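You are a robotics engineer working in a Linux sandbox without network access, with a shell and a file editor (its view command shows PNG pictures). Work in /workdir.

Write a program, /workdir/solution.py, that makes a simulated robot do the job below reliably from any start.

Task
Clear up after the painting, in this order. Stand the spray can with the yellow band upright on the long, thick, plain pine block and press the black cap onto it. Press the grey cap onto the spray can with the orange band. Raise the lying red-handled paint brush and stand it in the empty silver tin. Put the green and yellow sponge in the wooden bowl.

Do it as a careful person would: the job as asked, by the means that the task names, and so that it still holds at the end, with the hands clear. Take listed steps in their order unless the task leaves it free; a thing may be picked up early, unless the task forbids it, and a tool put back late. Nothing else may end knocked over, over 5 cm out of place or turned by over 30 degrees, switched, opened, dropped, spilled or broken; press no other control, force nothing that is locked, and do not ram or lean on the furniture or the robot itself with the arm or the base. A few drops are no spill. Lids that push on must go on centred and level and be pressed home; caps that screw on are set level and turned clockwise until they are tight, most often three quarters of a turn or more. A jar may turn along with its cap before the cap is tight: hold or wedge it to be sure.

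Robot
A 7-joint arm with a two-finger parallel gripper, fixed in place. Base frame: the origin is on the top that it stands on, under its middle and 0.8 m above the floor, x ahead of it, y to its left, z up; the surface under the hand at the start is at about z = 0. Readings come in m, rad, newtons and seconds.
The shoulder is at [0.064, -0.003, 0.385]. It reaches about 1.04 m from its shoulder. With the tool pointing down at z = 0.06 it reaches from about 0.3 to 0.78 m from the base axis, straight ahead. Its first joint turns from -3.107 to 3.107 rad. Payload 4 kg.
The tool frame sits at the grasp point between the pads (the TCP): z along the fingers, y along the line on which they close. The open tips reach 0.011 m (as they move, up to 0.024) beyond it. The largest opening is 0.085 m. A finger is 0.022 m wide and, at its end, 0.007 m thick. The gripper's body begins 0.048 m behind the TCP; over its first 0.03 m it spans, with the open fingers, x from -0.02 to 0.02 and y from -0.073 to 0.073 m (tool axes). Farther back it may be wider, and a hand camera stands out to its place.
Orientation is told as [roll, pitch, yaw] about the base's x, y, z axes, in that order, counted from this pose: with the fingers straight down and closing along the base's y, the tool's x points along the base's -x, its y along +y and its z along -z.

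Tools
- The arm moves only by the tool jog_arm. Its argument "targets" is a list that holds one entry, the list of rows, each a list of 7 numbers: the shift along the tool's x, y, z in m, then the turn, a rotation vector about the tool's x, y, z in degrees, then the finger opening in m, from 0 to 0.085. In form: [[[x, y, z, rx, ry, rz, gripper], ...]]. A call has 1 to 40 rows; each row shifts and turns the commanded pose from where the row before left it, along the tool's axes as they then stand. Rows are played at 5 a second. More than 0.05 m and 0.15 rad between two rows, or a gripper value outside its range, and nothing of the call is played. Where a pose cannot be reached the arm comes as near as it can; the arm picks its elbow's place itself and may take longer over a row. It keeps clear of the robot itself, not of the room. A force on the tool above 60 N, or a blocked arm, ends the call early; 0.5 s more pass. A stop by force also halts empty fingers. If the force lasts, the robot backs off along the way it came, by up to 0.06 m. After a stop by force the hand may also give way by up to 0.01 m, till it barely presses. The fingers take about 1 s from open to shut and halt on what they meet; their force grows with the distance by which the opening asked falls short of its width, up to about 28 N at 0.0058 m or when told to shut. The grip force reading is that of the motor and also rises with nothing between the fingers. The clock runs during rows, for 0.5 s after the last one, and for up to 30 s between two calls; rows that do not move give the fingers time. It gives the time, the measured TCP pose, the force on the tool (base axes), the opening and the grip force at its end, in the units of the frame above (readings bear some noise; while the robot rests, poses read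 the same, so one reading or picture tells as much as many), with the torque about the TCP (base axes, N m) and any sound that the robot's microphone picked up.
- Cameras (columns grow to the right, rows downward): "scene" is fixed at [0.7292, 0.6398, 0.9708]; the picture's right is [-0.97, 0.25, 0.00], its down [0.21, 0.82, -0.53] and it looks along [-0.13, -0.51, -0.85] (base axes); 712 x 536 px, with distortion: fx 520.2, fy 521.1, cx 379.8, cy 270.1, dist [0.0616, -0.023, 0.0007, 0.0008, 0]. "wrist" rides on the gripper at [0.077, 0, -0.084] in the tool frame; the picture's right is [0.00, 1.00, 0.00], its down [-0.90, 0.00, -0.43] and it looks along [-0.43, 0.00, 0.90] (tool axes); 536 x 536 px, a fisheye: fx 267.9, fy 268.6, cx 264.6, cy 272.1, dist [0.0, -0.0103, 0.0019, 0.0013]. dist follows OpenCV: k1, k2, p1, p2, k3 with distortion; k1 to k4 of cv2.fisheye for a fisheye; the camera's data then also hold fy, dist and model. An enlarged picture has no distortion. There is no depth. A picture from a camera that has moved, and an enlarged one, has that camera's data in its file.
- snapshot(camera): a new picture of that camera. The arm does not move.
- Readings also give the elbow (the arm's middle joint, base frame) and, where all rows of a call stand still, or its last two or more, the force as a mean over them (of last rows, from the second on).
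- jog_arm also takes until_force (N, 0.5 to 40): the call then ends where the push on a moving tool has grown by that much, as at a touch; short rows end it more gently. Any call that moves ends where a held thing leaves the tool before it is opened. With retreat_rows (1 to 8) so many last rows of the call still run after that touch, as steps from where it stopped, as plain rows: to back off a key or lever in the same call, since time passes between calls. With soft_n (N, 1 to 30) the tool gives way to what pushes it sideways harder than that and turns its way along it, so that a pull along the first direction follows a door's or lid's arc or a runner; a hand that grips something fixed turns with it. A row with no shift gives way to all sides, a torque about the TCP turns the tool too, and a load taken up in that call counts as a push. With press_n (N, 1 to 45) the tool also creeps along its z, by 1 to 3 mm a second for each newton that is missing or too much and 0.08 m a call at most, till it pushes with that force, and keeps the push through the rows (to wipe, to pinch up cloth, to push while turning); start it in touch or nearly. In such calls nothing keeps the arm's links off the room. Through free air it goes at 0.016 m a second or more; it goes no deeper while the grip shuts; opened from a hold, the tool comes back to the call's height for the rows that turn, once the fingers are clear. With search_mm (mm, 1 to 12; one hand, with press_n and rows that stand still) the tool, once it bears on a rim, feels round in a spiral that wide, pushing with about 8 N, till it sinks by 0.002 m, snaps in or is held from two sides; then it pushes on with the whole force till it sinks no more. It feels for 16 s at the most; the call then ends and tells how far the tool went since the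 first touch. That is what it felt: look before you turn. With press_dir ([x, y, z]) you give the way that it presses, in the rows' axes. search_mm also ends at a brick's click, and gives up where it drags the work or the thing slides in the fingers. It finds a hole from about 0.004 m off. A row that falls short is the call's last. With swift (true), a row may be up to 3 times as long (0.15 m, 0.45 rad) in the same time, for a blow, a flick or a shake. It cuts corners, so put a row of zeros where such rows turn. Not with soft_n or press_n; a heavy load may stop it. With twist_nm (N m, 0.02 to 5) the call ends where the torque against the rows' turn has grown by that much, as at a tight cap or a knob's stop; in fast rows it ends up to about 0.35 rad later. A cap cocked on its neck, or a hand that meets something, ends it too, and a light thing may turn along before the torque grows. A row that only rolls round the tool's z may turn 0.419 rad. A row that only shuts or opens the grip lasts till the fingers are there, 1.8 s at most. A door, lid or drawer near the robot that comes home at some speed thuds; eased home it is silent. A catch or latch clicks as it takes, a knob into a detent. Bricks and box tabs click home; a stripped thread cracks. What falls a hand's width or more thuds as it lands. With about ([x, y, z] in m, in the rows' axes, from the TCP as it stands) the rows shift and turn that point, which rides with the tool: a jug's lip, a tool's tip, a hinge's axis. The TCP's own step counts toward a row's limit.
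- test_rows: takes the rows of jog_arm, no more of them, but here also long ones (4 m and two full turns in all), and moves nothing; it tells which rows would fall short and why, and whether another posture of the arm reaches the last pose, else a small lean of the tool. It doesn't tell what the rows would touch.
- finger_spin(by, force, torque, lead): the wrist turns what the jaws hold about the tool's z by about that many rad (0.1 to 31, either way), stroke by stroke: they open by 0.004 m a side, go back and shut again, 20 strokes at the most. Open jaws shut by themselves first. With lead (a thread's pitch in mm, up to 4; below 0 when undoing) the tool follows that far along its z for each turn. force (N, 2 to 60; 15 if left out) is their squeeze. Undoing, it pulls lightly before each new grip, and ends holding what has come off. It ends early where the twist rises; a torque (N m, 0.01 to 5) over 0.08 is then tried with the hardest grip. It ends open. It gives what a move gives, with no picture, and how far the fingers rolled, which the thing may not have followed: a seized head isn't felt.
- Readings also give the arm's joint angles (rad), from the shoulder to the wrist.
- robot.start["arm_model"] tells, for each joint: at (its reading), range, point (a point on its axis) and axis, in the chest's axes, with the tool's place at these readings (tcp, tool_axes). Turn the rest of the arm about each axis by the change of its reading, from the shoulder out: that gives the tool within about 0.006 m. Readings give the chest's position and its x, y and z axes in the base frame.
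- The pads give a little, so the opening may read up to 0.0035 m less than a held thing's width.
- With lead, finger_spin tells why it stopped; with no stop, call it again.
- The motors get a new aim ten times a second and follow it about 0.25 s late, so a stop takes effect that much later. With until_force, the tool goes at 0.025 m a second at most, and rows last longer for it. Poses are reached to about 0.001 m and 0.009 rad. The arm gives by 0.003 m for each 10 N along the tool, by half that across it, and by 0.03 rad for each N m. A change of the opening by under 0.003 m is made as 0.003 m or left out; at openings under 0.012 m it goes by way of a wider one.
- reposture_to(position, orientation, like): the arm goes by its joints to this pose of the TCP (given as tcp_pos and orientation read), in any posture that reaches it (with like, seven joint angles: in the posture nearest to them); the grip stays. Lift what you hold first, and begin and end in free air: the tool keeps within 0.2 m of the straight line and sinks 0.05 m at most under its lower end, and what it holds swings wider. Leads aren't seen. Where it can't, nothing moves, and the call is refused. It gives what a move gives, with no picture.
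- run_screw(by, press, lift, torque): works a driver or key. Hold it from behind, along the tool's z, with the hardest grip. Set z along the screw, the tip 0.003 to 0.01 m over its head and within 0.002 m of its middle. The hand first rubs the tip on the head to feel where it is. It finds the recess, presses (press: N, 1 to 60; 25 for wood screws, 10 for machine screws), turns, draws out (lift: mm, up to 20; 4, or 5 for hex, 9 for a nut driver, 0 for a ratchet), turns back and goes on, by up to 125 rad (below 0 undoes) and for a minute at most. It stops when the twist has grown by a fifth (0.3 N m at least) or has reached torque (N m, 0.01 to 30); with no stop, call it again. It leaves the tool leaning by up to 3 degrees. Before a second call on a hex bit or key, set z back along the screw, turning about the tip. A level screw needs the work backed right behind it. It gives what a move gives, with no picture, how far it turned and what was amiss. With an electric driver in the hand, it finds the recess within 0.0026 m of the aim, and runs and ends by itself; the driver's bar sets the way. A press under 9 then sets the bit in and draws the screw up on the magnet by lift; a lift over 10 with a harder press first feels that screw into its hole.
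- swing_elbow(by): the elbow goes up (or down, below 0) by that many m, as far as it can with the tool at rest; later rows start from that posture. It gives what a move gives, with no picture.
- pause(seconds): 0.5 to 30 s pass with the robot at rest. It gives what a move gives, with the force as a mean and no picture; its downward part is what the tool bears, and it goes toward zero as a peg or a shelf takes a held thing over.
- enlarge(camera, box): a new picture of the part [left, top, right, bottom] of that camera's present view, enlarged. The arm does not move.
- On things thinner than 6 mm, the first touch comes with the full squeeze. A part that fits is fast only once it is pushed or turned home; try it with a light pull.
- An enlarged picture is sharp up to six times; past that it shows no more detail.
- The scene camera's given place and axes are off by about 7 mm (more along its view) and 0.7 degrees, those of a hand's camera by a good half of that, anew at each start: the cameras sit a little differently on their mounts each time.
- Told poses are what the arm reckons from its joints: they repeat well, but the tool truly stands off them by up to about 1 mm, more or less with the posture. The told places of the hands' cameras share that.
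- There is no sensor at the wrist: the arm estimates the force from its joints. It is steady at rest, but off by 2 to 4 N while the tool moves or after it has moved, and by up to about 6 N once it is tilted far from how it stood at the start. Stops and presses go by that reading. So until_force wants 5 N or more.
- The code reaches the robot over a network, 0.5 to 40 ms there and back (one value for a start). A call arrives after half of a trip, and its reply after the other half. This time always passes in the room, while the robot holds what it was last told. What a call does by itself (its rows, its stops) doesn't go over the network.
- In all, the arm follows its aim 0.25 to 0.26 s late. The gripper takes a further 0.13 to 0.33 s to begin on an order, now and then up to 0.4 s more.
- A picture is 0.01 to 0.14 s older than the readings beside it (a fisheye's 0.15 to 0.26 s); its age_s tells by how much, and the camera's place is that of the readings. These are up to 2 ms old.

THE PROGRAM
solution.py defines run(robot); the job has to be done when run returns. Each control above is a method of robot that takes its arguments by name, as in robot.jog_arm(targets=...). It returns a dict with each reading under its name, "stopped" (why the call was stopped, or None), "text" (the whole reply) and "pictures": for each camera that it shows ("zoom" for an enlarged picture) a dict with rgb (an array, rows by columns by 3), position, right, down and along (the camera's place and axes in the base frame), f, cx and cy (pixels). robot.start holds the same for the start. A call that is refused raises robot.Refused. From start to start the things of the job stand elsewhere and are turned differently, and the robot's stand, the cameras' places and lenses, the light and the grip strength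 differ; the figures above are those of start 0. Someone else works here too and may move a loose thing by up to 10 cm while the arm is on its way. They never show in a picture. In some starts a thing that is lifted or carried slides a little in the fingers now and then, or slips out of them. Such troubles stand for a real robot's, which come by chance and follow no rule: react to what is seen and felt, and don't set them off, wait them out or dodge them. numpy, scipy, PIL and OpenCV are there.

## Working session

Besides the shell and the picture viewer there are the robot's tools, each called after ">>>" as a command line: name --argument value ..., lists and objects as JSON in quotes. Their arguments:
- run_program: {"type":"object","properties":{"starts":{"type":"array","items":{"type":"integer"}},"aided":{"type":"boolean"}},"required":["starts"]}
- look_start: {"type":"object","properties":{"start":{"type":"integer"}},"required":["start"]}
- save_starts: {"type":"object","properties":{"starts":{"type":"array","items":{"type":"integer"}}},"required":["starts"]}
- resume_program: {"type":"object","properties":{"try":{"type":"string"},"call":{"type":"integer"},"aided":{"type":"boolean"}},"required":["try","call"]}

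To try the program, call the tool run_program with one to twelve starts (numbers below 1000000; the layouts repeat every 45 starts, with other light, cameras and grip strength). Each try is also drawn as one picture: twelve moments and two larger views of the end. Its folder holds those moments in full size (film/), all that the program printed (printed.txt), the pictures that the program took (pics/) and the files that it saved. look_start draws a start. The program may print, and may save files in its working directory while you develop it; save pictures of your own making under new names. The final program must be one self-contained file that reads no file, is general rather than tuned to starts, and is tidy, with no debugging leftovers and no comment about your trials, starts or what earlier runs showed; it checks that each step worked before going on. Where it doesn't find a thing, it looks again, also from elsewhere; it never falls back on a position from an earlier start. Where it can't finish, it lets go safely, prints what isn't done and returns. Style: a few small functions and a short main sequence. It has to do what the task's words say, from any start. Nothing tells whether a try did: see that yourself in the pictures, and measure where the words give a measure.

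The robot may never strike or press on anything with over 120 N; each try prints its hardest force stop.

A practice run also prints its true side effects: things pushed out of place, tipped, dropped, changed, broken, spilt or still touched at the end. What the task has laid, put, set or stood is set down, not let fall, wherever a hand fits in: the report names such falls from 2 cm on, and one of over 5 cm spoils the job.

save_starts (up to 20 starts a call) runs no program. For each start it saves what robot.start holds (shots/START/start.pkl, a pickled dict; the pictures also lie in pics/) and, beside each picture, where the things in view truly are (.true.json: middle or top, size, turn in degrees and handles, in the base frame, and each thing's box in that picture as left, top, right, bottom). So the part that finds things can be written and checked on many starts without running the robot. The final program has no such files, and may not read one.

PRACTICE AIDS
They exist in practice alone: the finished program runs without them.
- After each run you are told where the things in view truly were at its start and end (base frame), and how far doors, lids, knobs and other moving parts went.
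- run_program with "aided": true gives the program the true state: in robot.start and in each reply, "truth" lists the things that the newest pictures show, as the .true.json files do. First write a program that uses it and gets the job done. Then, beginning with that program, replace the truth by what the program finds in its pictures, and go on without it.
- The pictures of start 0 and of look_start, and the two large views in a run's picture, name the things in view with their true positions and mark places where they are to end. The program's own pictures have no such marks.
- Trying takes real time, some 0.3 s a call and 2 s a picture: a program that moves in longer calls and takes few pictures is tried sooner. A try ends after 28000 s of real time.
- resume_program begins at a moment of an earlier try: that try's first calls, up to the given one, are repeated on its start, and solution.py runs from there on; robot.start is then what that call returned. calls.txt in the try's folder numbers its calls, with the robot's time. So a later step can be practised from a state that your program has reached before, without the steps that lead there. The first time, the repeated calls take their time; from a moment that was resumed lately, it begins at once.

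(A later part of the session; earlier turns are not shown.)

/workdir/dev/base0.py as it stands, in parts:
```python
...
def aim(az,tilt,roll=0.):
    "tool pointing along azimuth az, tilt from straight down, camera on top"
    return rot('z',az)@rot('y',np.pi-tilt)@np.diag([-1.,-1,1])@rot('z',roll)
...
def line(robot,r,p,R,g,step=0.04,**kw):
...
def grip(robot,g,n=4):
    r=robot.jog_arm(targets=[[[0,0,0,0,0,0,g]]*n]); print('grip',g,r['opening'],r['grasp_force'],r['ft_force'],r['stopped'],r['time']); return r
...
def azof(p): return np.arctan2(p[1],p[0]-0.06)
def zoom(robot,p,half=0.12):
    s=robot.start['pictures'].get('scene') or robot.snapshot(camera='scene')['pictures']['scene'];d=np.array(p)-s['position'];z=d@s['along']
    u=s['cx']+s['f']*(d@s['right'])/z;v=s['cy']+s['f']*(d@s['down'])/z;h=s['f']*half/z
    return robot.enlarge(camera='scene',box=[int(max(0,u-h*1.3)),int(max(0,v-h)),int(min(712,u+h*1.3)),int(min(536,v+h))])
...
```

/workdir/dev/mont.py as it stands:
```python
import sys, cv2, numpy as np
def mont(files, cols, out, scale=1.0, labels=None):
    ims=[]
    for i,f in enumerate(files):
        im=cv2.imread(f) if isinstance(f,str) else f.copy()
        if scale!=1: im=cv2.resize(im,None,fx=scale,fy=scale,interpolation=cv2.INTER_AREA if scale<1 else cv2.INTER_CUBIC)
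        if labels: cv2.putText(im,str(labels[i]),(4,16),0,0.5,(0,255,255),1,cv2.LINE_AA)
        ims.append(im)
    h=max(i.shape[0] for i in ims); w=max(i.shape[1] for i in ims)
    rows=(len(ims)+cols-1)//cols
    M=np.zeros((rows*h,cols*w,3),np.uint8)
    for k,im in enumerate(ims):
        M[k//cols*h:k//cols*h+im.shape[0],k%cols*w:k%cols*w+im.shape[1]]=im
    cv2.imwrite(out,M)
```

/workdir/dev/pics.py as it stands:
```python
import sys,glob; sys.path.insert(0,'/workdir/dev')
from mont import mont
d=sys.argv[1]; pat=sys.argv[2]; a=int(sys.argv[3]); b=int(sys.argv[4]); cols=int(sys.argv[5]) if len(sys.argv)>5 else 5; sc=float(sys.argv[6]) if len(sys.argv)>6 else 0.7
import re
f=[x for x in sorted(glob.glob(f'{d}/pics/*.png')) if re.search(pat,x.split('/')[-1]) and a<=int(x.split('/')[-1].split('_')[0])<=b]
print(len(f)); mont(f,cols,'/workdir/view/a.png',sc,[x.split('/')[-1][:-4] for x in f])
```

View /workdir/view/a.png

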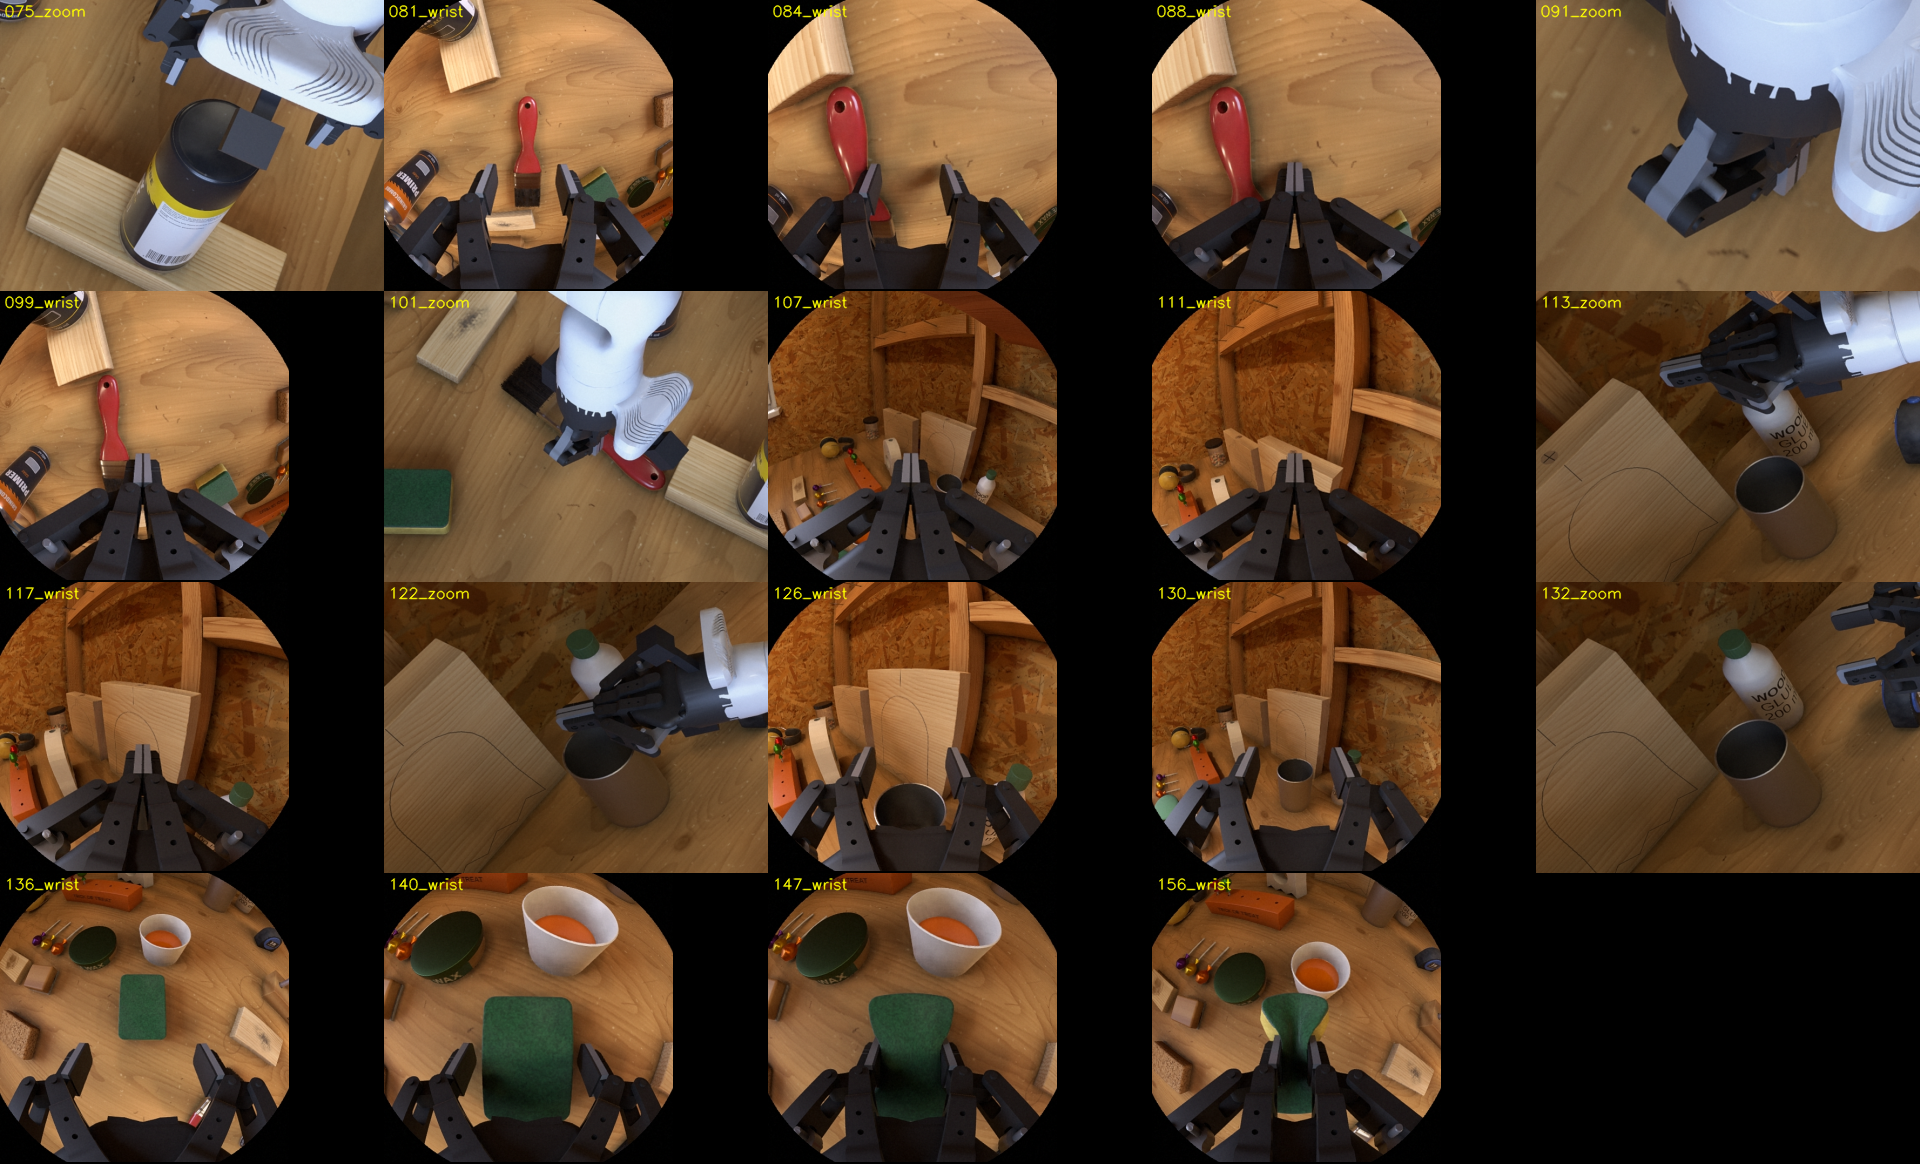

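```bash
cd /workdir; cat dev/base0.py > solution.py; cat >> solution.py <<'E'
def run(robot):
    r=robot.pause(seconds=0.5)
    def T(n,c='scene'):
        for t in robot.snapshot(camera=c)['truth']:
            if t['name'].startswith(n) and 'cup' not in t['name']:
                print('     T',{k:v for k,v in t.items() if k not in('box','size','name')}); return t
    snap=lambda:(robot.pause(seconds=0.5),robot.snapshot(camera='wrist'))
    h=np.array([0.604,0.311,0.026]); R=aim(np.radians(124),0)
    r=line(robot,r,h+0.3*Z,R,0.05)
    for z in (0.2,0.16,0.14,0.12,0.1,0.08,0.06,0.04):
        r=line(robot,r,h+z*Z,R,0.05); t=T('paint','wrist')
    h[:2]=t['handles'][0][:2]; h[2]=0.025
    r=line(robot,r,h+0.04*Z,R,0.05)
    r=line(robot,r,h,R,0.05); snap()
    r=grip(robot,0); snap(); T('paint','wrist')
    for z in (0.02,0.05,0.1):
        r=line(robot,r,h+z*Z,R,0,step=0.01); T('paint','wrist')
    t=np.array([1.057,0.009,0.0]); R=aim(azof(t),np.pi/2)
    r=line(robot,r,[0.68,0.25,0.33],aim(0.5,0.6),0); T('paint')
    r=line(robot,r,[0.85,0.1,0.33],aim(0.1,1.5),0); T('paint'); snap()
    r=line(robot,r,t+[-0.008,0,0.31],R,0); T('paint'); zoom(robot,t+0.2*Z,0.15)
    r=line(robot,r,t+[-0.008,0,0.2],R,0,step=0.01,until_force=6); T('paint'); snap()
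    r=line(robot,r,t+[-0.008,0,0.17],R,0,step=0.002,until_force=5); T('paint'); zoom(robot,t+0.15*Z,0.15)
    r=grip(robot,0.06); T('paint'); snap()
    r=line(robot,r,t+[-0.15,0,0.24],R,0.06); T('paint'); snap(); zoom(robot,t+0.15*Z,0.15)
E
```

```text
(no output)
```

>>> resume_program --try "runs/007_start0" --call 60 --aided true

```text
start 0: the program ran to its end; ended at 116 s after 60 calls; force stops 0; side effects: none; picture: runs/011_start0/film.png
truly, at the start (base frame, m): black spray paint can middle [0.699, 0.458, 0.089], turned 22.0 degrees; pine offcut middle [0.429, 0.397, 0.019], turned -43.0 degrees; gray primer spray can middle [0.465, 0.127, 0.089], turned 159.0 degrees; paint brush middle [0.64, 0.258, 0.008], turned -56.0 degrees; brush tin middle [1.057, 0.009, 0.055], turned 133.0 degrees; sponge middle [0.805, 0.29, 0.016]; wooden candy bowl middle [0.428, -0.138, 0.031], turned -44.0 degrees; lid middle [0.332, 0.092, 0.026], turned -135.0 degrees
truly, at the end (base frame, m): black spray paint can middle [0.429, 0.397, 0.127], turned 39.0 degrees; pine offcut middle [0.429, 0.397, 0.019], turned -43.0 degrees; gray primer spray can middle [0.465, 0.127, 0.089], turned 159.0 degrees; paint brush middle [1.067, 0.008, 0.114], turned 0.0 degrees; brush tin middle [1.057, 0.009, 0.055], turned 133.0 degrees; sponge middle [0.805, 0.29, 0.016]; wooden candy bowl middle [0.428, -0.138, 0.031], turned -44.0 degrees; large forstner bit middle [0.778, 0.0, 0.058], turned -135.0 degrees; wood glue cap middle [1.061, -0.113, 0.14], turned -135.0 degrees; tape measure middle [0.905, -0.085, 0.033], turned -105.0 degrees; medium forstner bit middle [0.75, -0.028, 0.058], turned -135.0 degrees; wood glue bottle middle [1.061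, -0.113, 0.073], turned -135.0 degrees; thick twist bit middle [0.721, -0.057, 0.058], turned -135.0 degrees; thin twist bit middle [0.693, -0.085, 0.058], turned -135.0 degrees; paint cup middle [0.905, 0.226, 0.03], turned -135.0 degrees; bit stand middle [0.707, -0.071, 0.023], turned -135.0 degrees
one [-0.1, -0.3, -2.3] 0.03 27.8
     T {'centre': [0.59, 0.249, 0.028], 'yaw': -56.0, 'tilt': 1, 'foot_top_z': [0.019, 0.037], 'handles': [[0.554, 0.303, 0.027]]}
line [0.553 0.303 0.075] [0.5522 0.3024 0.075 ] [ 0.433  1.028 -0.22   1.346  0.264  0.794  1.435] 89.1 None [0.1, -0.2, -1.3] 0.03 28.0
     T {'centre': [0.589, 0.249, 0.058], 'yaw': -55.0, 'tilt': 1, 'foot_top_z': [0.049, 0.067], 'handles': [[0.553, 0.302, 0.057]]}
line [0.553 0.303 0.125] [0.5531 0.3029 0.1245] [ 0.421  0.949 -0.241  1.332  0.251  0.888  1.445] 90.8 None [0.4, -0.2, -1.4] 0.03 27.6
     T {'centre': [0.59, 0.249, 0.108], 'yaw': -55.0, 'tilt': 1, 'foot_top_z': [0.099, 0.117], 'handles': [[0.554, 0.302, 0.107]]}
line [0.68 0.25 0.33] [0.6794 0.2505 0.3308] [ 0.394  0.553  0.079  1.539 -0.276  0.469  0.363] 94.4 None [1.6, -1.8, -3.4] 0.03 28.1
     T {'centre': [0.641, 0.229, 0.28], 'yaw': -151.0, 'tilt': 35, 'foot_top_z': [0.211, 0.35], 'handles': [[0.688, 0.255, 0.316]]}
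line [0.85 0.1  0.33] [0.8504 0.099  0.3297] [-0.105  1.002 -0.389  1.7   -0.042 -1.037  0.342] 96.7 None [1.1, -1.3, -2.9] 0.03 28.0
     T {'centre': [0.863, 0.1, 0.264], 'yaw': -170.0, 'tilt': 86, 'foot_top_z': [0.153, 0.374], 'handles': [[0.867, 0.101, 0.328]]}
line [1.049 0.009 0.31 ] [1.0495 0.011  0.3102] [-0.091  1.382 -0.319  0.75   0.082 -0.538  0.243] 99.5 None [1.5, -1.2, -3.3] 0.0288 28.3
     T {'centre': [1.066, 0.011, 0.251], 'yaw': -32.0, 'tilt': 91, 'foot_top_z': [0.14, 0.361], 'handles': [[1.066, 0.011, 0.315]]}
line [1.049 0.009 0.2  ] [1.0498 0.0073 0.2002] [-0.068  1.606 -0.298  0.576  0.147 -0.588  0.178] 105.3 None [0.7, -1.0, -2.4] 0.0288 28.5
     T {'centre': [1.067, 0.007, 0.141], 'yaw': -41.0, 'tilt': 90, 'foot_top_z': [0.03, 0.251], 'handles': [[1.067, 0.007, 0.205]]}
line [1.049 0.009 0.17 ] [1.0496 0.0088 0.1737] [-0.054  1.677 -0.291  0.496  0.162 -0.588  0.154] 110.1 None [1.2, -2.0, 1.5] 0.0288 27.7
     T {'centre': [1.067, 0.009, 0.114], 'yaw': -20.0, 'tilt': 91, 'foot_top_z': [0.004, 0.224], 'handles': [[1.067, 0.009, 0.179]]}
grip 0.06 0.0595 0.1 [1.8, -1.5, -0.8] None 112.0
     T {'centre': [1.067, 0.008, 0.114], 'yaw': -1.0, 'tilt': 90, 'foot_top_z': [0.004, 0.224], 'handles': [[1.068, 0.008, 0.178]]}
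line [0.907 0.009 0.24 ] [0.9063 0.01   0.2388] [-0.19   1.285 -0.354  1.435  0.099 -1.098  0.297] 114.6 None [1.6, -1.4, -1.9] 0.0595 0.0
     T {'centre': [1.067, 0.008, 0.114], 'yaw': 0.0, 'tilt': 90, 'foot_top_z': [0.004, 0.224], 'handles': [[1.067, 0.008, 0.178]]}
```

```bash
cd /workdir; d=$(ls -d runs/* | tail -1); echo $d; cut -c1-200 $d/printed.txt | sed 's/; the commanded.*//' | head -70; python3 dev/pics.py $d 'wrist|zoom' 98 999 5 0.54
```

```text
runs/011_start0
line [0.604 0.311 0.326] [0.6038 0.311  0.3258] [ 0.417  0.86  -0.276  0.815  0.206  1.487  1.545] 74.1 None [1.1, 0.8, 0.5] 0.0505 0.1
line [0.604 0.311 0.226] [0.6045 0.3105 0.226 ] [ 0.407  0.929 -0.267  1.005  0.23   1.234  1.52 ] 75.3 None [1.2, 0.2, -1.5] 0.0505 0.1
     T {'centre': [0.64, 0.258, 0.008], 'yaw': -56.0, 'tilt': 0, 'foot_top_z': [0.0, 0.017], 'handles': [[0.604, 0.311, 0.008]]}
line [0.604 0.311 0.186] [0.604  0.3114 0.185 ] [ 0.405  0.97  -0.264  1.056  0.237  1.141  1.504] 76.2 None [0.5, -0.5, -1.2] 0.0505 0.0
     T {'centre': [0.64, 0.258, 0.008], 'yaw': -56.0, 'tilt': 0, 'foot_top_z': [0.0, 0.017], 'handles': [[0.604, 0.311, 0.008]]}
line [0.604 0.311 0.166] [0.6036 0.3112 0.1668] [ 0.403  0.991 -0.262  1.075  0.244  1.101  1.508] 77.0 None [0.4, -0.7, -0.9] 0.0505 0.0
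     T {'centre': [0.64, 0.258, 0.008], 'yaw': -56.0, 'tilt': 0, 'foot_top_z': [0.0, 0.017], 'handles': [[0.604, 0.311, 0.008]]}
line [0.604 0.311 0.146] [0.6046 0.3112 0.1462] [ 0.405  1.019 -0.257  1.086  0.248  1.063  1.497] 77.7 None [-0.3, 0.6, -0.7] 0.0505 0.1
     T {'centre': [0.64, 0.258, 0.008], 'yaw': -56.0, 'tilt': 0, 'foot_top_z': [0.0, 0.017], 'handles': [[0.604, 0.311, 0.008]]}
line [0.604 0.311 0.126] [0.6035 0.3106 0.1252] [ 0.421  1.045 -0.223  1.096  0.23   1.026  1.511] 78.5 None [-1.4, 1.5, -0.5] 0.0505 0.0
     T {'centre': [0.64, 0.258, 0.008], 'yaw': -56.0, 'tilt': 0, 'foot_top_z': [0.0, 0.017], 'handles': [[0.604, 0.311, 0.008]]}
line [0.604 0.311 0.106] [0.6044 0.311  0.1069] [ 0.417  1.068 -0.222  1.11   0.232  0.983  1.504] 79.3 None [0.8, -0.5, 0.2] 0.0505 0.1
     T {'centre': [0.64, 0.258, 0.008], 'yaw': -56.0, 'tilt': 0, 'foot_top_z': [0.0, 0.017], 'handles': [[0.604, 0.311, 0.008]]}
line [0.604 0.311 0.086] [0.6039 0.3114 0.0858] [ 0.421  1.107 -0.222  1.098  0.239  0.965  1.51 ] 80.1 None [0.5, 0.1, -1.3] 0.0505 0.0
     T {'centre': [0.59, 0.25, 0.008], 'yaw': -56.0, 'tilt': 0, 'foot_top_z': [0.0, 0.017], 'handles': [[0.553, 0.303, 0.008]]}
line [0.604 0.311 0.066] [0.6038 0.3115 0.0661] [ 0.426  1.133 -0.211  1.11   0.244  0.922  1.492] 80.8 None [0.4, -0.1, -1.1] 0.0505 0.2
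     T {'centre': [0.59, 0.25, 0.008], 'yaw': -56.0, 'tilt': 0, 'foot_top_z': [0.0, 0.017], 'handles': [[0.553, 0.303, 0.008]]}
line [0.553 0.303 0.065] [0.5527 0.3019 0.0649] [ 0.435  1.042 -0.209  1.353  0.258  0.766  1.44 ] 81.9 None [-0.4, -0.1, -1.2] 0.0505 0.1
line [0.553 0.303 0.025] [0.5527 0.3031 0.0252] [ 0.443  1.122 -0.201  1.318  0.269  0.737  1.433] 82.7 None [2.0, 0.1, -1.3] 0.0505 0.1
grip 0 0.03 27.5 [2.0, 0.3, -1.0] None 85.6
     T {'centre': [0.589, 0.249, 0.008], 'yaw': -55.0, 'tilt': 0, 'foot_top_z': [0.0, 0.017], 'handles': [[0.553, 0.302, 0.008]]}
line [0.553 0.303 0.045] [0.5535 0.3034 0.0448] [ 0.443  1.084 -0.204  1.332  0.267  0.754  1.424] 87.7 None [-0.1, -0.3, -2.3] 0.03 27.8
     T {'centre': [0.59, 0.249, 0.028], 'yaw': -56.0, 'tilt': 1, 'foot_top_z': [0.019, 0.037], 'handles': [[0.554, 0.303, 0.027]]}
line [0.553 0.303 0.075] [0.5522 0.3024 0.075 ] [ 0.433  1.028 -0.22   1.346  0.264  0.794  1.435] 89.1 None [0.1, -0.2, -1.3] 0.03 28.0
     T {'centre': [0.589, 0.249, 0.058], 'yaw': -55.0, 'tilt': 1, 'foot_top_z': [0.049, 0.067], 'handles': [[0.553, 0.302, 0.057]]}
line [0.553 0.303 0.125] [0.5531 0.3029 0.1245] [ 0.421  0.949 -0.241  1.332  0.251  0.888  1.445] 90.8 None [0.4, -0.2, -1.4] 0.03 27.6
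     T {'centre': [0.59, 0.249, 0.108], 'yaw': -55.0, 'tilt': 1, 'foot_top_z': [0.099, 0.117], 'handles': [[0.554, 0.302, 0.107]]}
line [0.68 0.25 0.33] [0.6794 0.2505 0.3308] [ 0.394  0.553  0.079  1.539 -0.276  0.469  0.363] 94.4 None [1.6, -1.8, -3.4] 0.03 28.1
     T {'centre': [0.641, 0.229, 0.28], 'yaw': -151.0, 'tilt': 35, 'foot_top_z': [0.211, 0.35], 'handles': [[0.688, 0.255, 0.316]]}
line [0.85 0.1  0.33] [0.8504 0.099  0.3297] [-0.105  1.002 -0.389  1.7   -0.042 -1.037  0.342] 96.7 None [1.1, -1.3, -2.9] 0.03 28.0
     T {'centre': [0.863, 0.1, 0.264], 'yaw': -170.0, 'tilt': 86, 'foot_top_z': [0.153, 0.374], 'handles': [[0.867, 0.101, 0.328]]}
line [1.049 0.009 0.31 ] [1.0495 0.011  0.3102] [-0.091  1.382 -0.319  0.75   0.082 -0.538  0.243] 99.5 None [1.5, -1.2, -3.3] 0.0288 28.3
     T {'centre': [1.066, 0.011, 0.251], 'yaw': -32.0, 'tilt': 91, 'foot_top_z': [0.14, 0.361], 'handles': [[1.066, 0.011, 0.315]]}
line [1.049 0.009 0.2  ] [1.0498 0.0073 0.2002] [-0.068  1.606 -0.298  0.576  0.147 -0.588  0.178] 105.3 None [0.7, -1.0, -2.4] 0.0288 28.5
     T {'centre': [1.067, 0.007, 0.141], 'yaw': -41.0, 'tilt': 90, 'foot_top_z': [0.03, 0.251], 'handles': [[1.067, 0.007, 0.205]]}
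line [1.049 0.009 0.17 ] [1.0496 0.0088 0.1737] [-0.054  1.677 -0.291  0.496  0.162 -0.588  0.154] 110.1 None [1.2, -2.0, 1.5] 0.0288 27.7
     T {'centre': [1.067, 0.009, 0.114], 'yaw': -20.0, 'tilt': 91, 'foot_top_z': [0.004, 0.224], 'handles': [[1.067, 0.009, 0.179]]}
grip 0.06 0.0595 0.1 [1.8, -1.5, -0.8] None 112.0
     T {'centre': [1.067, 0.008, 0.114], 'yaw': -1.0, 'tilt': 90, 'foot_top_z': [0.004, 0.224], 'handles': [[1.068, 0.008, 0.178]]}
line [0.907 0.009 0.24 ] [0.9063 0.01   0.2388] [-0.19   1.285 -0.354  1.435  0.099 -1.098  0.297] 114.6 None [1.6, -1.4, -1.9] 0.0595 0.0
     T {'centre': [1.067, 0.008, 0.114], 'yaw': 0.0, 'tilt': 90, 'foot_top_z': [0.004, 0.224], 'handles': [[1.067, 0.008, 0.178]]}
13
```

View /workdir/view/a.png

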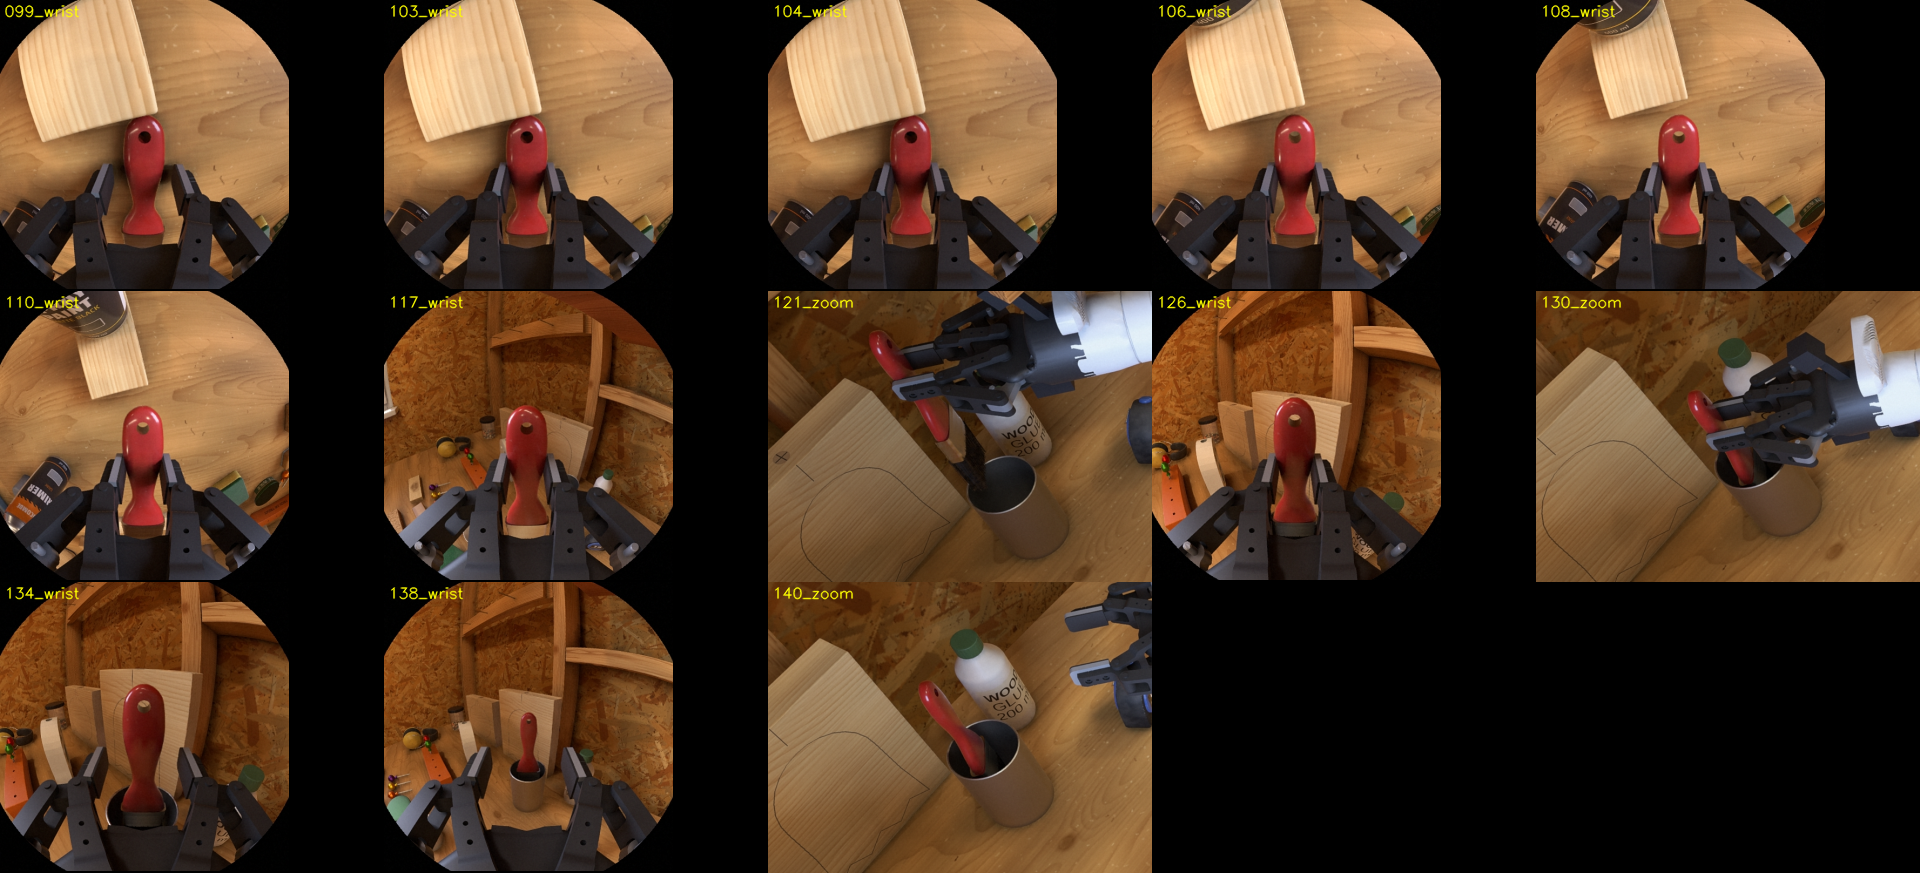

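```bash
cd /workdir; cat > parts/00_head.py <<'E'
"""Clear up after the painting: cap both spray cans, stand the brush in the tin, put the sponge in the bowl.

The hand camera surveys the bench first. That calibrates both cameras, maps the obstacles in stereo and
finds the things by their shapes and colours. Each move is checked against the map before it is played,
each thing is looked at again as the hand closes in, and each step is checked before the next begins.
Poses are 4 x 4 matrices in the base frame; lengths are in m, angles in rad.
"""
import itertools
from dataclasses import dataclass, replace

import cv2
import numpy as np
from scipy import ndimage
from scipy.optimize import least_squares
from scipy.spatial import cKDTree
from scipy.spatial.transform import Rotation

UP = np.array([0.0, 0.0, 1.0])
OPEN = 0.085


class Trouble(Exception):
    """A step went wrong; it may be tried again."""


E
cat > parts/10_geom.py <<'E'
# ---------------------------------------------------------------- poses

def frame(position=(0, 0, 0), turn=(0, 0, 0)):
    """The pose with this position and rotation vector."""
    pose = np.eye(4)
    pose[:3, :3] = cv2.Rodrigues(np.array(turn, float))[0]
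    pose[:3, 3] = position
    return pose


def carry(pose, points):
    return np.asarray(points) @ pose[:3, :3].T + pose[:3, 3]


def shifted(pose, shift):
    return frame(shift) @ pose


def turn_of(matrix):
    return Rotation.from_matrix(matrix[:3, :3]).as_rotvec()


def gap(a, b):
    """Distance and angle between two poses."""
    return np.linalg.norm(a[:3, 3] - b[:3, 3]), np.linalg.norm(turn_of(a[:3, :3].T @ b[:3, :3]))


def between(a, b, share):
    pose = a @ frame(turn=share * turn_of(a[:3, :3].T @ b[:3, :3]))
    pose[:3, 3] = a[:3, 3] + share * (b[:3, 3] - a[:3, 3])
    return pose


def aim(position, heading, tilt):
    """Tool pose that leans from straight down towards a heading, with the hand camera on that side."""
    return frame(position, heading * UP) @ frame(turn=(0, -tilt, 0)) @ frame(turn=(np.pi, 0, 0))


def unit(vectors):
    return vectors / (np.linalg.norm(vectors, axis=-1, keepdims=True) + 1e-12)


def wrap(angle):
    return (angle + np.pi) % (2 * np.pi) - np.pi


E
cat > parts/20_arm.py <<'E'
# ---------------------------------------------------------------- the arm's geometry

HAND = np.array([[0, 0.018, -0.082, 0.034], [0, -0.018, -0.082, 0.034], [0, 0, -0.105, 0.041], [0, 0, -0.135, 0.043],
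                 [0, 0, -0.165, 0.043], [0, 0, -0.2, 0.045], [0, 0, -0.235, 0.047], [0, 0, -0.27, 0.052],
                 [0.082, 0, -0.097, 0.026], [0.052, 0, -0.11, 0.02], [-0.04, 0, -0.13, 0.022],
                 [0.055, 0.028, -0.165, 0.026], [0.055, 0, -0.165, 0.028], [0.055, -0.028, -0.165, 0.026]])


def tip_reach(opening):
    """How far the finger tips reach beyond the TCP."""
    return 0.024 - 0.013 * (opening / OPEN) ** 2.5


def hand_balls(opening):
    """Balls (x, y, z, radius) in the tool frame that cover the hand."""
    y, tip = opening / 2, tip_reach(opening)
    finger = np.array([[0.006, y + 0.004, tip - 0.006, 0.006], [-0.006, y + 0.004, tip - 0.006, 0.006],
                       [0, y + 0.007, tip - 0.021, 0.012], [0, y + 0.012, tip - 0.04, 0.016],
                       [0, 0.6 * y + 0.029, tip - 0.058, 0.019], [0, 0.3 * y + 0.04, -0.07, 0.02]])
    return np.vstack([finger, finger * [1, -1, 1, 1], HAND])


class Arm:
    """Forward and inverse kinematics from the robot's own arm model."""

    def __init__(self, start):
        model, chest = start["arm_model"], np.array(start["chest position"])
        self.at, self.limits = np.array(model["at"]), np.array(model["range"])
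        self.points, self.axes = np.array(model["point"]) + chest, unit(np.array(model["axis"]))
        self.tool = frame(np.array(model["tcp"]) + chest, turn_of(np.array(model["tool_axes"]).T))
        tool, points, _ = self.forward(np.zeros(7))
        self.shoulder = np.array([*points[0, :2], points[1, 2]])
        self.lengths = np.diff([points[1, 2], points[3, 2], points[5, 2], tool[2, 3]])
        self.upright = tool[:3, :3]

    def forward(self, joints):
        """Tool pose, and a point and the direction of each joint's axis."""
        moved, points, axes = np.eye(4), [], []
        for point, axis, angle in zip(self.points, self.axes, joints - self.at):
            points.append(carry(moved, point))
            axes.append(moved[:3, :3] @ axis)
            step = frame(turn=axis * angle)
            step[:3, 3] = point - step[:3, :3] @ point
            moved = moved @ step
        return moved @ self.tool, np.array(points), np.array(axes)

    def heading(self, position):
        return np.arctan2(position[1] - self.shoulder[1], position[0] - self.shoulder[0])

    def radius(self, position):
        return np.linalg.norm(position[:2] - self.shoulder[:2])

    def polar(self, heading, radius, height):
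        return np.array([*(self.shoulder[:2] + radius * np.array([np.cos(heading), np.sin(heading)])), height])

    def within(self, joints, margin=0.04):
        return bool(np.all((joints > self.limits[:, 0] + margin) & (joints < self.limits[:, 1] - margin)))

    def postures(self, pose):
        """Joint angles that reach a pose with the elbow up, the least twisted wrist first."""
        upper, fore, hand = self.lengths
        wrist = pose[:3, 3] - hand * pose[:3, 2] - self.shoulder
        cosine = (wrist @ wrist - upper ** 2 - fore ** 2) / (2 * upper * fore)
        if abs(cosine) > 0.98:
            return []
        elbow, base = np.arccos(cosine), np.arctan2(wrist[1], wrist[0])
        lean = np.arctan2(np.hypot(*wrist[:2]), wrist[2]) - np.arctan2(fore * np.sin(elbow), upper + fore * cosine)
        forearm = frame(turn=base * UP) @ frame(turn=(0, lean + elbow, 0))
        rest = forearm[:3, :3].T @ pose[:3, :3] @ self.upright.T
        twist = np.arctan2(rest[1, 2], rest[0, 2])
        roll = np.arctan2(rest[1, 0] - rest[0, 1], rest[0, 0] + rest[1, 1]) - twist
        bend = np.arccos(np.clip(rest[2, 2], -1, 1))
        both = [np.array([base, lean, 0, elbow, wrap(flip - twist), bend * np.cos(flip), wrap(flip - roll)])
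                for flip in (0, np.pi)]
        return sorted((q for q in both if self.within(q, 0.08)), key=lambda q: abs(q[4]) + 0.5 * abs(q[6]))

    def follow(self, joints, goal):
        """The postures that the arm passes on a straight jog to a pose; None if it would fall short."""
        begin = self.forward(joints)[0]
        distance, angle = gap(begin, goal)
        path = []
        for share in np.linspace(0, 1, int(max(distance / 0.012, angle / 0.06)) + 2)[1:]:
            wanted = between(begin, goal, share)
            for _ in range(8):
                tool, points, axes = self.forward(joints)
                error = np.r_[wanted[:3, 3] - tool[:3, 3], turn_of(wanted[:3, :3] @ tool[:3, :3].T)]
                if np.abs(error).max() < 5e-4:
                    break
                jacobian = np.r_[np.cross(axes, tool[:3, 3] - points).T, axes.T]
                joints = joints + jacobian.T @ np.linalg.solve(jacobian @ jacobian.T + 1e-4 * np.eye(6), error)
            if np.abs(error).max() > 2e-3 or not self.within(joints, 0.01):
                return None
            path.append(joints)
        return path

    def balls(self, joints, tool_balls):
        """Balls in the base frame that cover the links, followed by the given ones of the tool."""
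        tool, points, _ = self.forward(joints)
        links = np.vstack([np.linspace(points[1], points[3], 9)[3:], np.linspace(points[3], points[5], 8)[1:]])
        radii = [0.052] * 4 + [0.06, 0.066, 0.06] + [0.05] * 4 + [0.054, 0.06]
        return np.vstack([np.c_[links, radii], np.c_[carry(tool, tool_balls[:, :3]), tool_balls[:, 3]]])


E
cat > parts/30_view.py <<'E'
# ---------------------------------------------------------------- pictures

class View:
    """A picture with its camera. `fix` is the camera's true pose in the frame of its told one."""

    def __init__(self, picture, camera, fix, tool=None, opening=OPEN):
        self.rgb, self.camera, self.tool, self.opening = picture["rgb"], camera, tool, opening
        self.told = frame(picture["position"], turn_of(np.c_[picture["right"], picture["down"], picture["along"]]))
        self.pose = self.told @ fix
        self.focal = np.array([picture["f"], picture.get("fy", picture["f"])])
        self.centre = np.array([picture["cx"], picture["cy"]])
        self.fisheye = picture.get("model") == "fisheye"
        self.dist = np.array(picture.get("dist", np.zeros(5)), float)

    @property
    def eye(self):
        return self.pose[:3, 3]

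    def pixels(self, points):
        """Where points of the base frame fall in the picture."""
        x, y, z = np.moveaxis((points - self.eye) @ self.pose[:3, :3], -1, 0)
        k = self.dist
        if self.fisheye:
            off = np.hypot(x, y) + 1e-9
            angle = np.arctan2(off, z)
            s = angle * angle
            scale = angle * (1 + s * (k[0] + s * (k[1] + s * (k[2] + s * k[3])))) / off
            x, y = x * scale, y * scale
        else:
            x, y = x / np.maximum(z, 1e-3), y / np.maximum(z, 1e-3)
            s = np.minimum(x * x + y * y, 1.5)
            scale = 1 + s * (k[0] + s * (k[1] + s * k[4]))
            x, y = (x * scale + 2 * k[2] * x * y + k[3] * (s + 2 * x * x),
                    y * scale + 2 * k[3] * x * y + k[2] * (s + 2 * y * y))
        return np.stack([x, y], -1) * self.focal + self.centre


E
cat > dev/lib.py <<'E'
import glob,sys,pickle,json,time
sys.path.insert(0,'/workdir/dev')
from mont import mont
for _f in sorted(glob.glob('/workdir/parts/[0-9]*.py')): exec(compile(open(_f).read(),_f,'exec'))
np.set_printoptions(precision=3,suppress=True,linewidth=200)
def start(s): return pickle.load(open(f'/workdir/shots/{s}/start.pkl','rb'))
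def loadpic(f):
    p=json.load(open(f[:-4]+'.json')); p['rgb']=cv2.imread(f)[:,:,::-1].copy(); return p
E
cat > dev/t1.py <<'E'
from lib import *
a=Arm(start(0)); print(a.shoulder,a.lengths)
for T in (aim([.5,.2,.3],.3,.5),aim([.3,.3,.2],2.3,1.),aim([1,.1,.2],.1,1.5)):
    for q in a.postures(T): print(q,gap(a.forward(q)[0],T))
t=time.time(); [a.forward(np.zeros(7)) for _ in range(1000)]; print(time.time()-t)
def over(p,q,w,sc=1):
    v=View(p,'scene',np.eye(4)); im=cv2.resize(v.rgb[:,:,::-1],None,fx=sc,fy=sc)
    for b in a.balls(np.array(q),hand_balls(w)):
        c=v.pixels(b[:3])*sc; cv2.circle(im,tuple(c.astype(int)),int(sc*b[3]*v.focal[0]/((b[:3]-v.eye)@v.pose[:3,2])),(0,255,0),1)
    return im
ims=[over(loadpic('runs/011_start0/pics/130_zoom.png'),[-0.054,1.677,-0.291,0.496,0.162,-0.588,0.154],0.029)]
for s in (20,22,23,21,9):
    d=start(s); ims.append(over(d['pictures']['scene'],d['joint angles'],OPEN))
mont(ims,3,'view/a.png',0.9)
E
python3 dev/t1.py
```

```text
[ 0.06  -0.     0.385] [0.421 0.314 0.31 ]
[ 0.482  0.268  0.     2.074  0.281  0.319 -0.428] (np.float64(0.0014200631540267307), np.float64(5.9882643203898854e-05))
[ 0.482  0.268  0.     2.074 -2.861 -0.319  2.714] (np.float64(0.0005216616590147065), np.float64(0.00029193100319069185))
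[ 0.251  0.853  0.     1.931 -0.934  1.191  2.8  ] (np.float64(0.0012142395690835708), np.float64(0.00030398610961109474))
[ 0.251  0.853  0.     1.931  2.207 -1.191 -0.341] (np.float64(0.0007546542700461184), np.float64(0.00010600194790981842))
[ 0.109  1.425  0.     0.94  -0.014 -0.723  0.01 ] (np.float64(0.0014136516784047672), np.float64(8.121467998252798e-05))
0.10507822036743164
```

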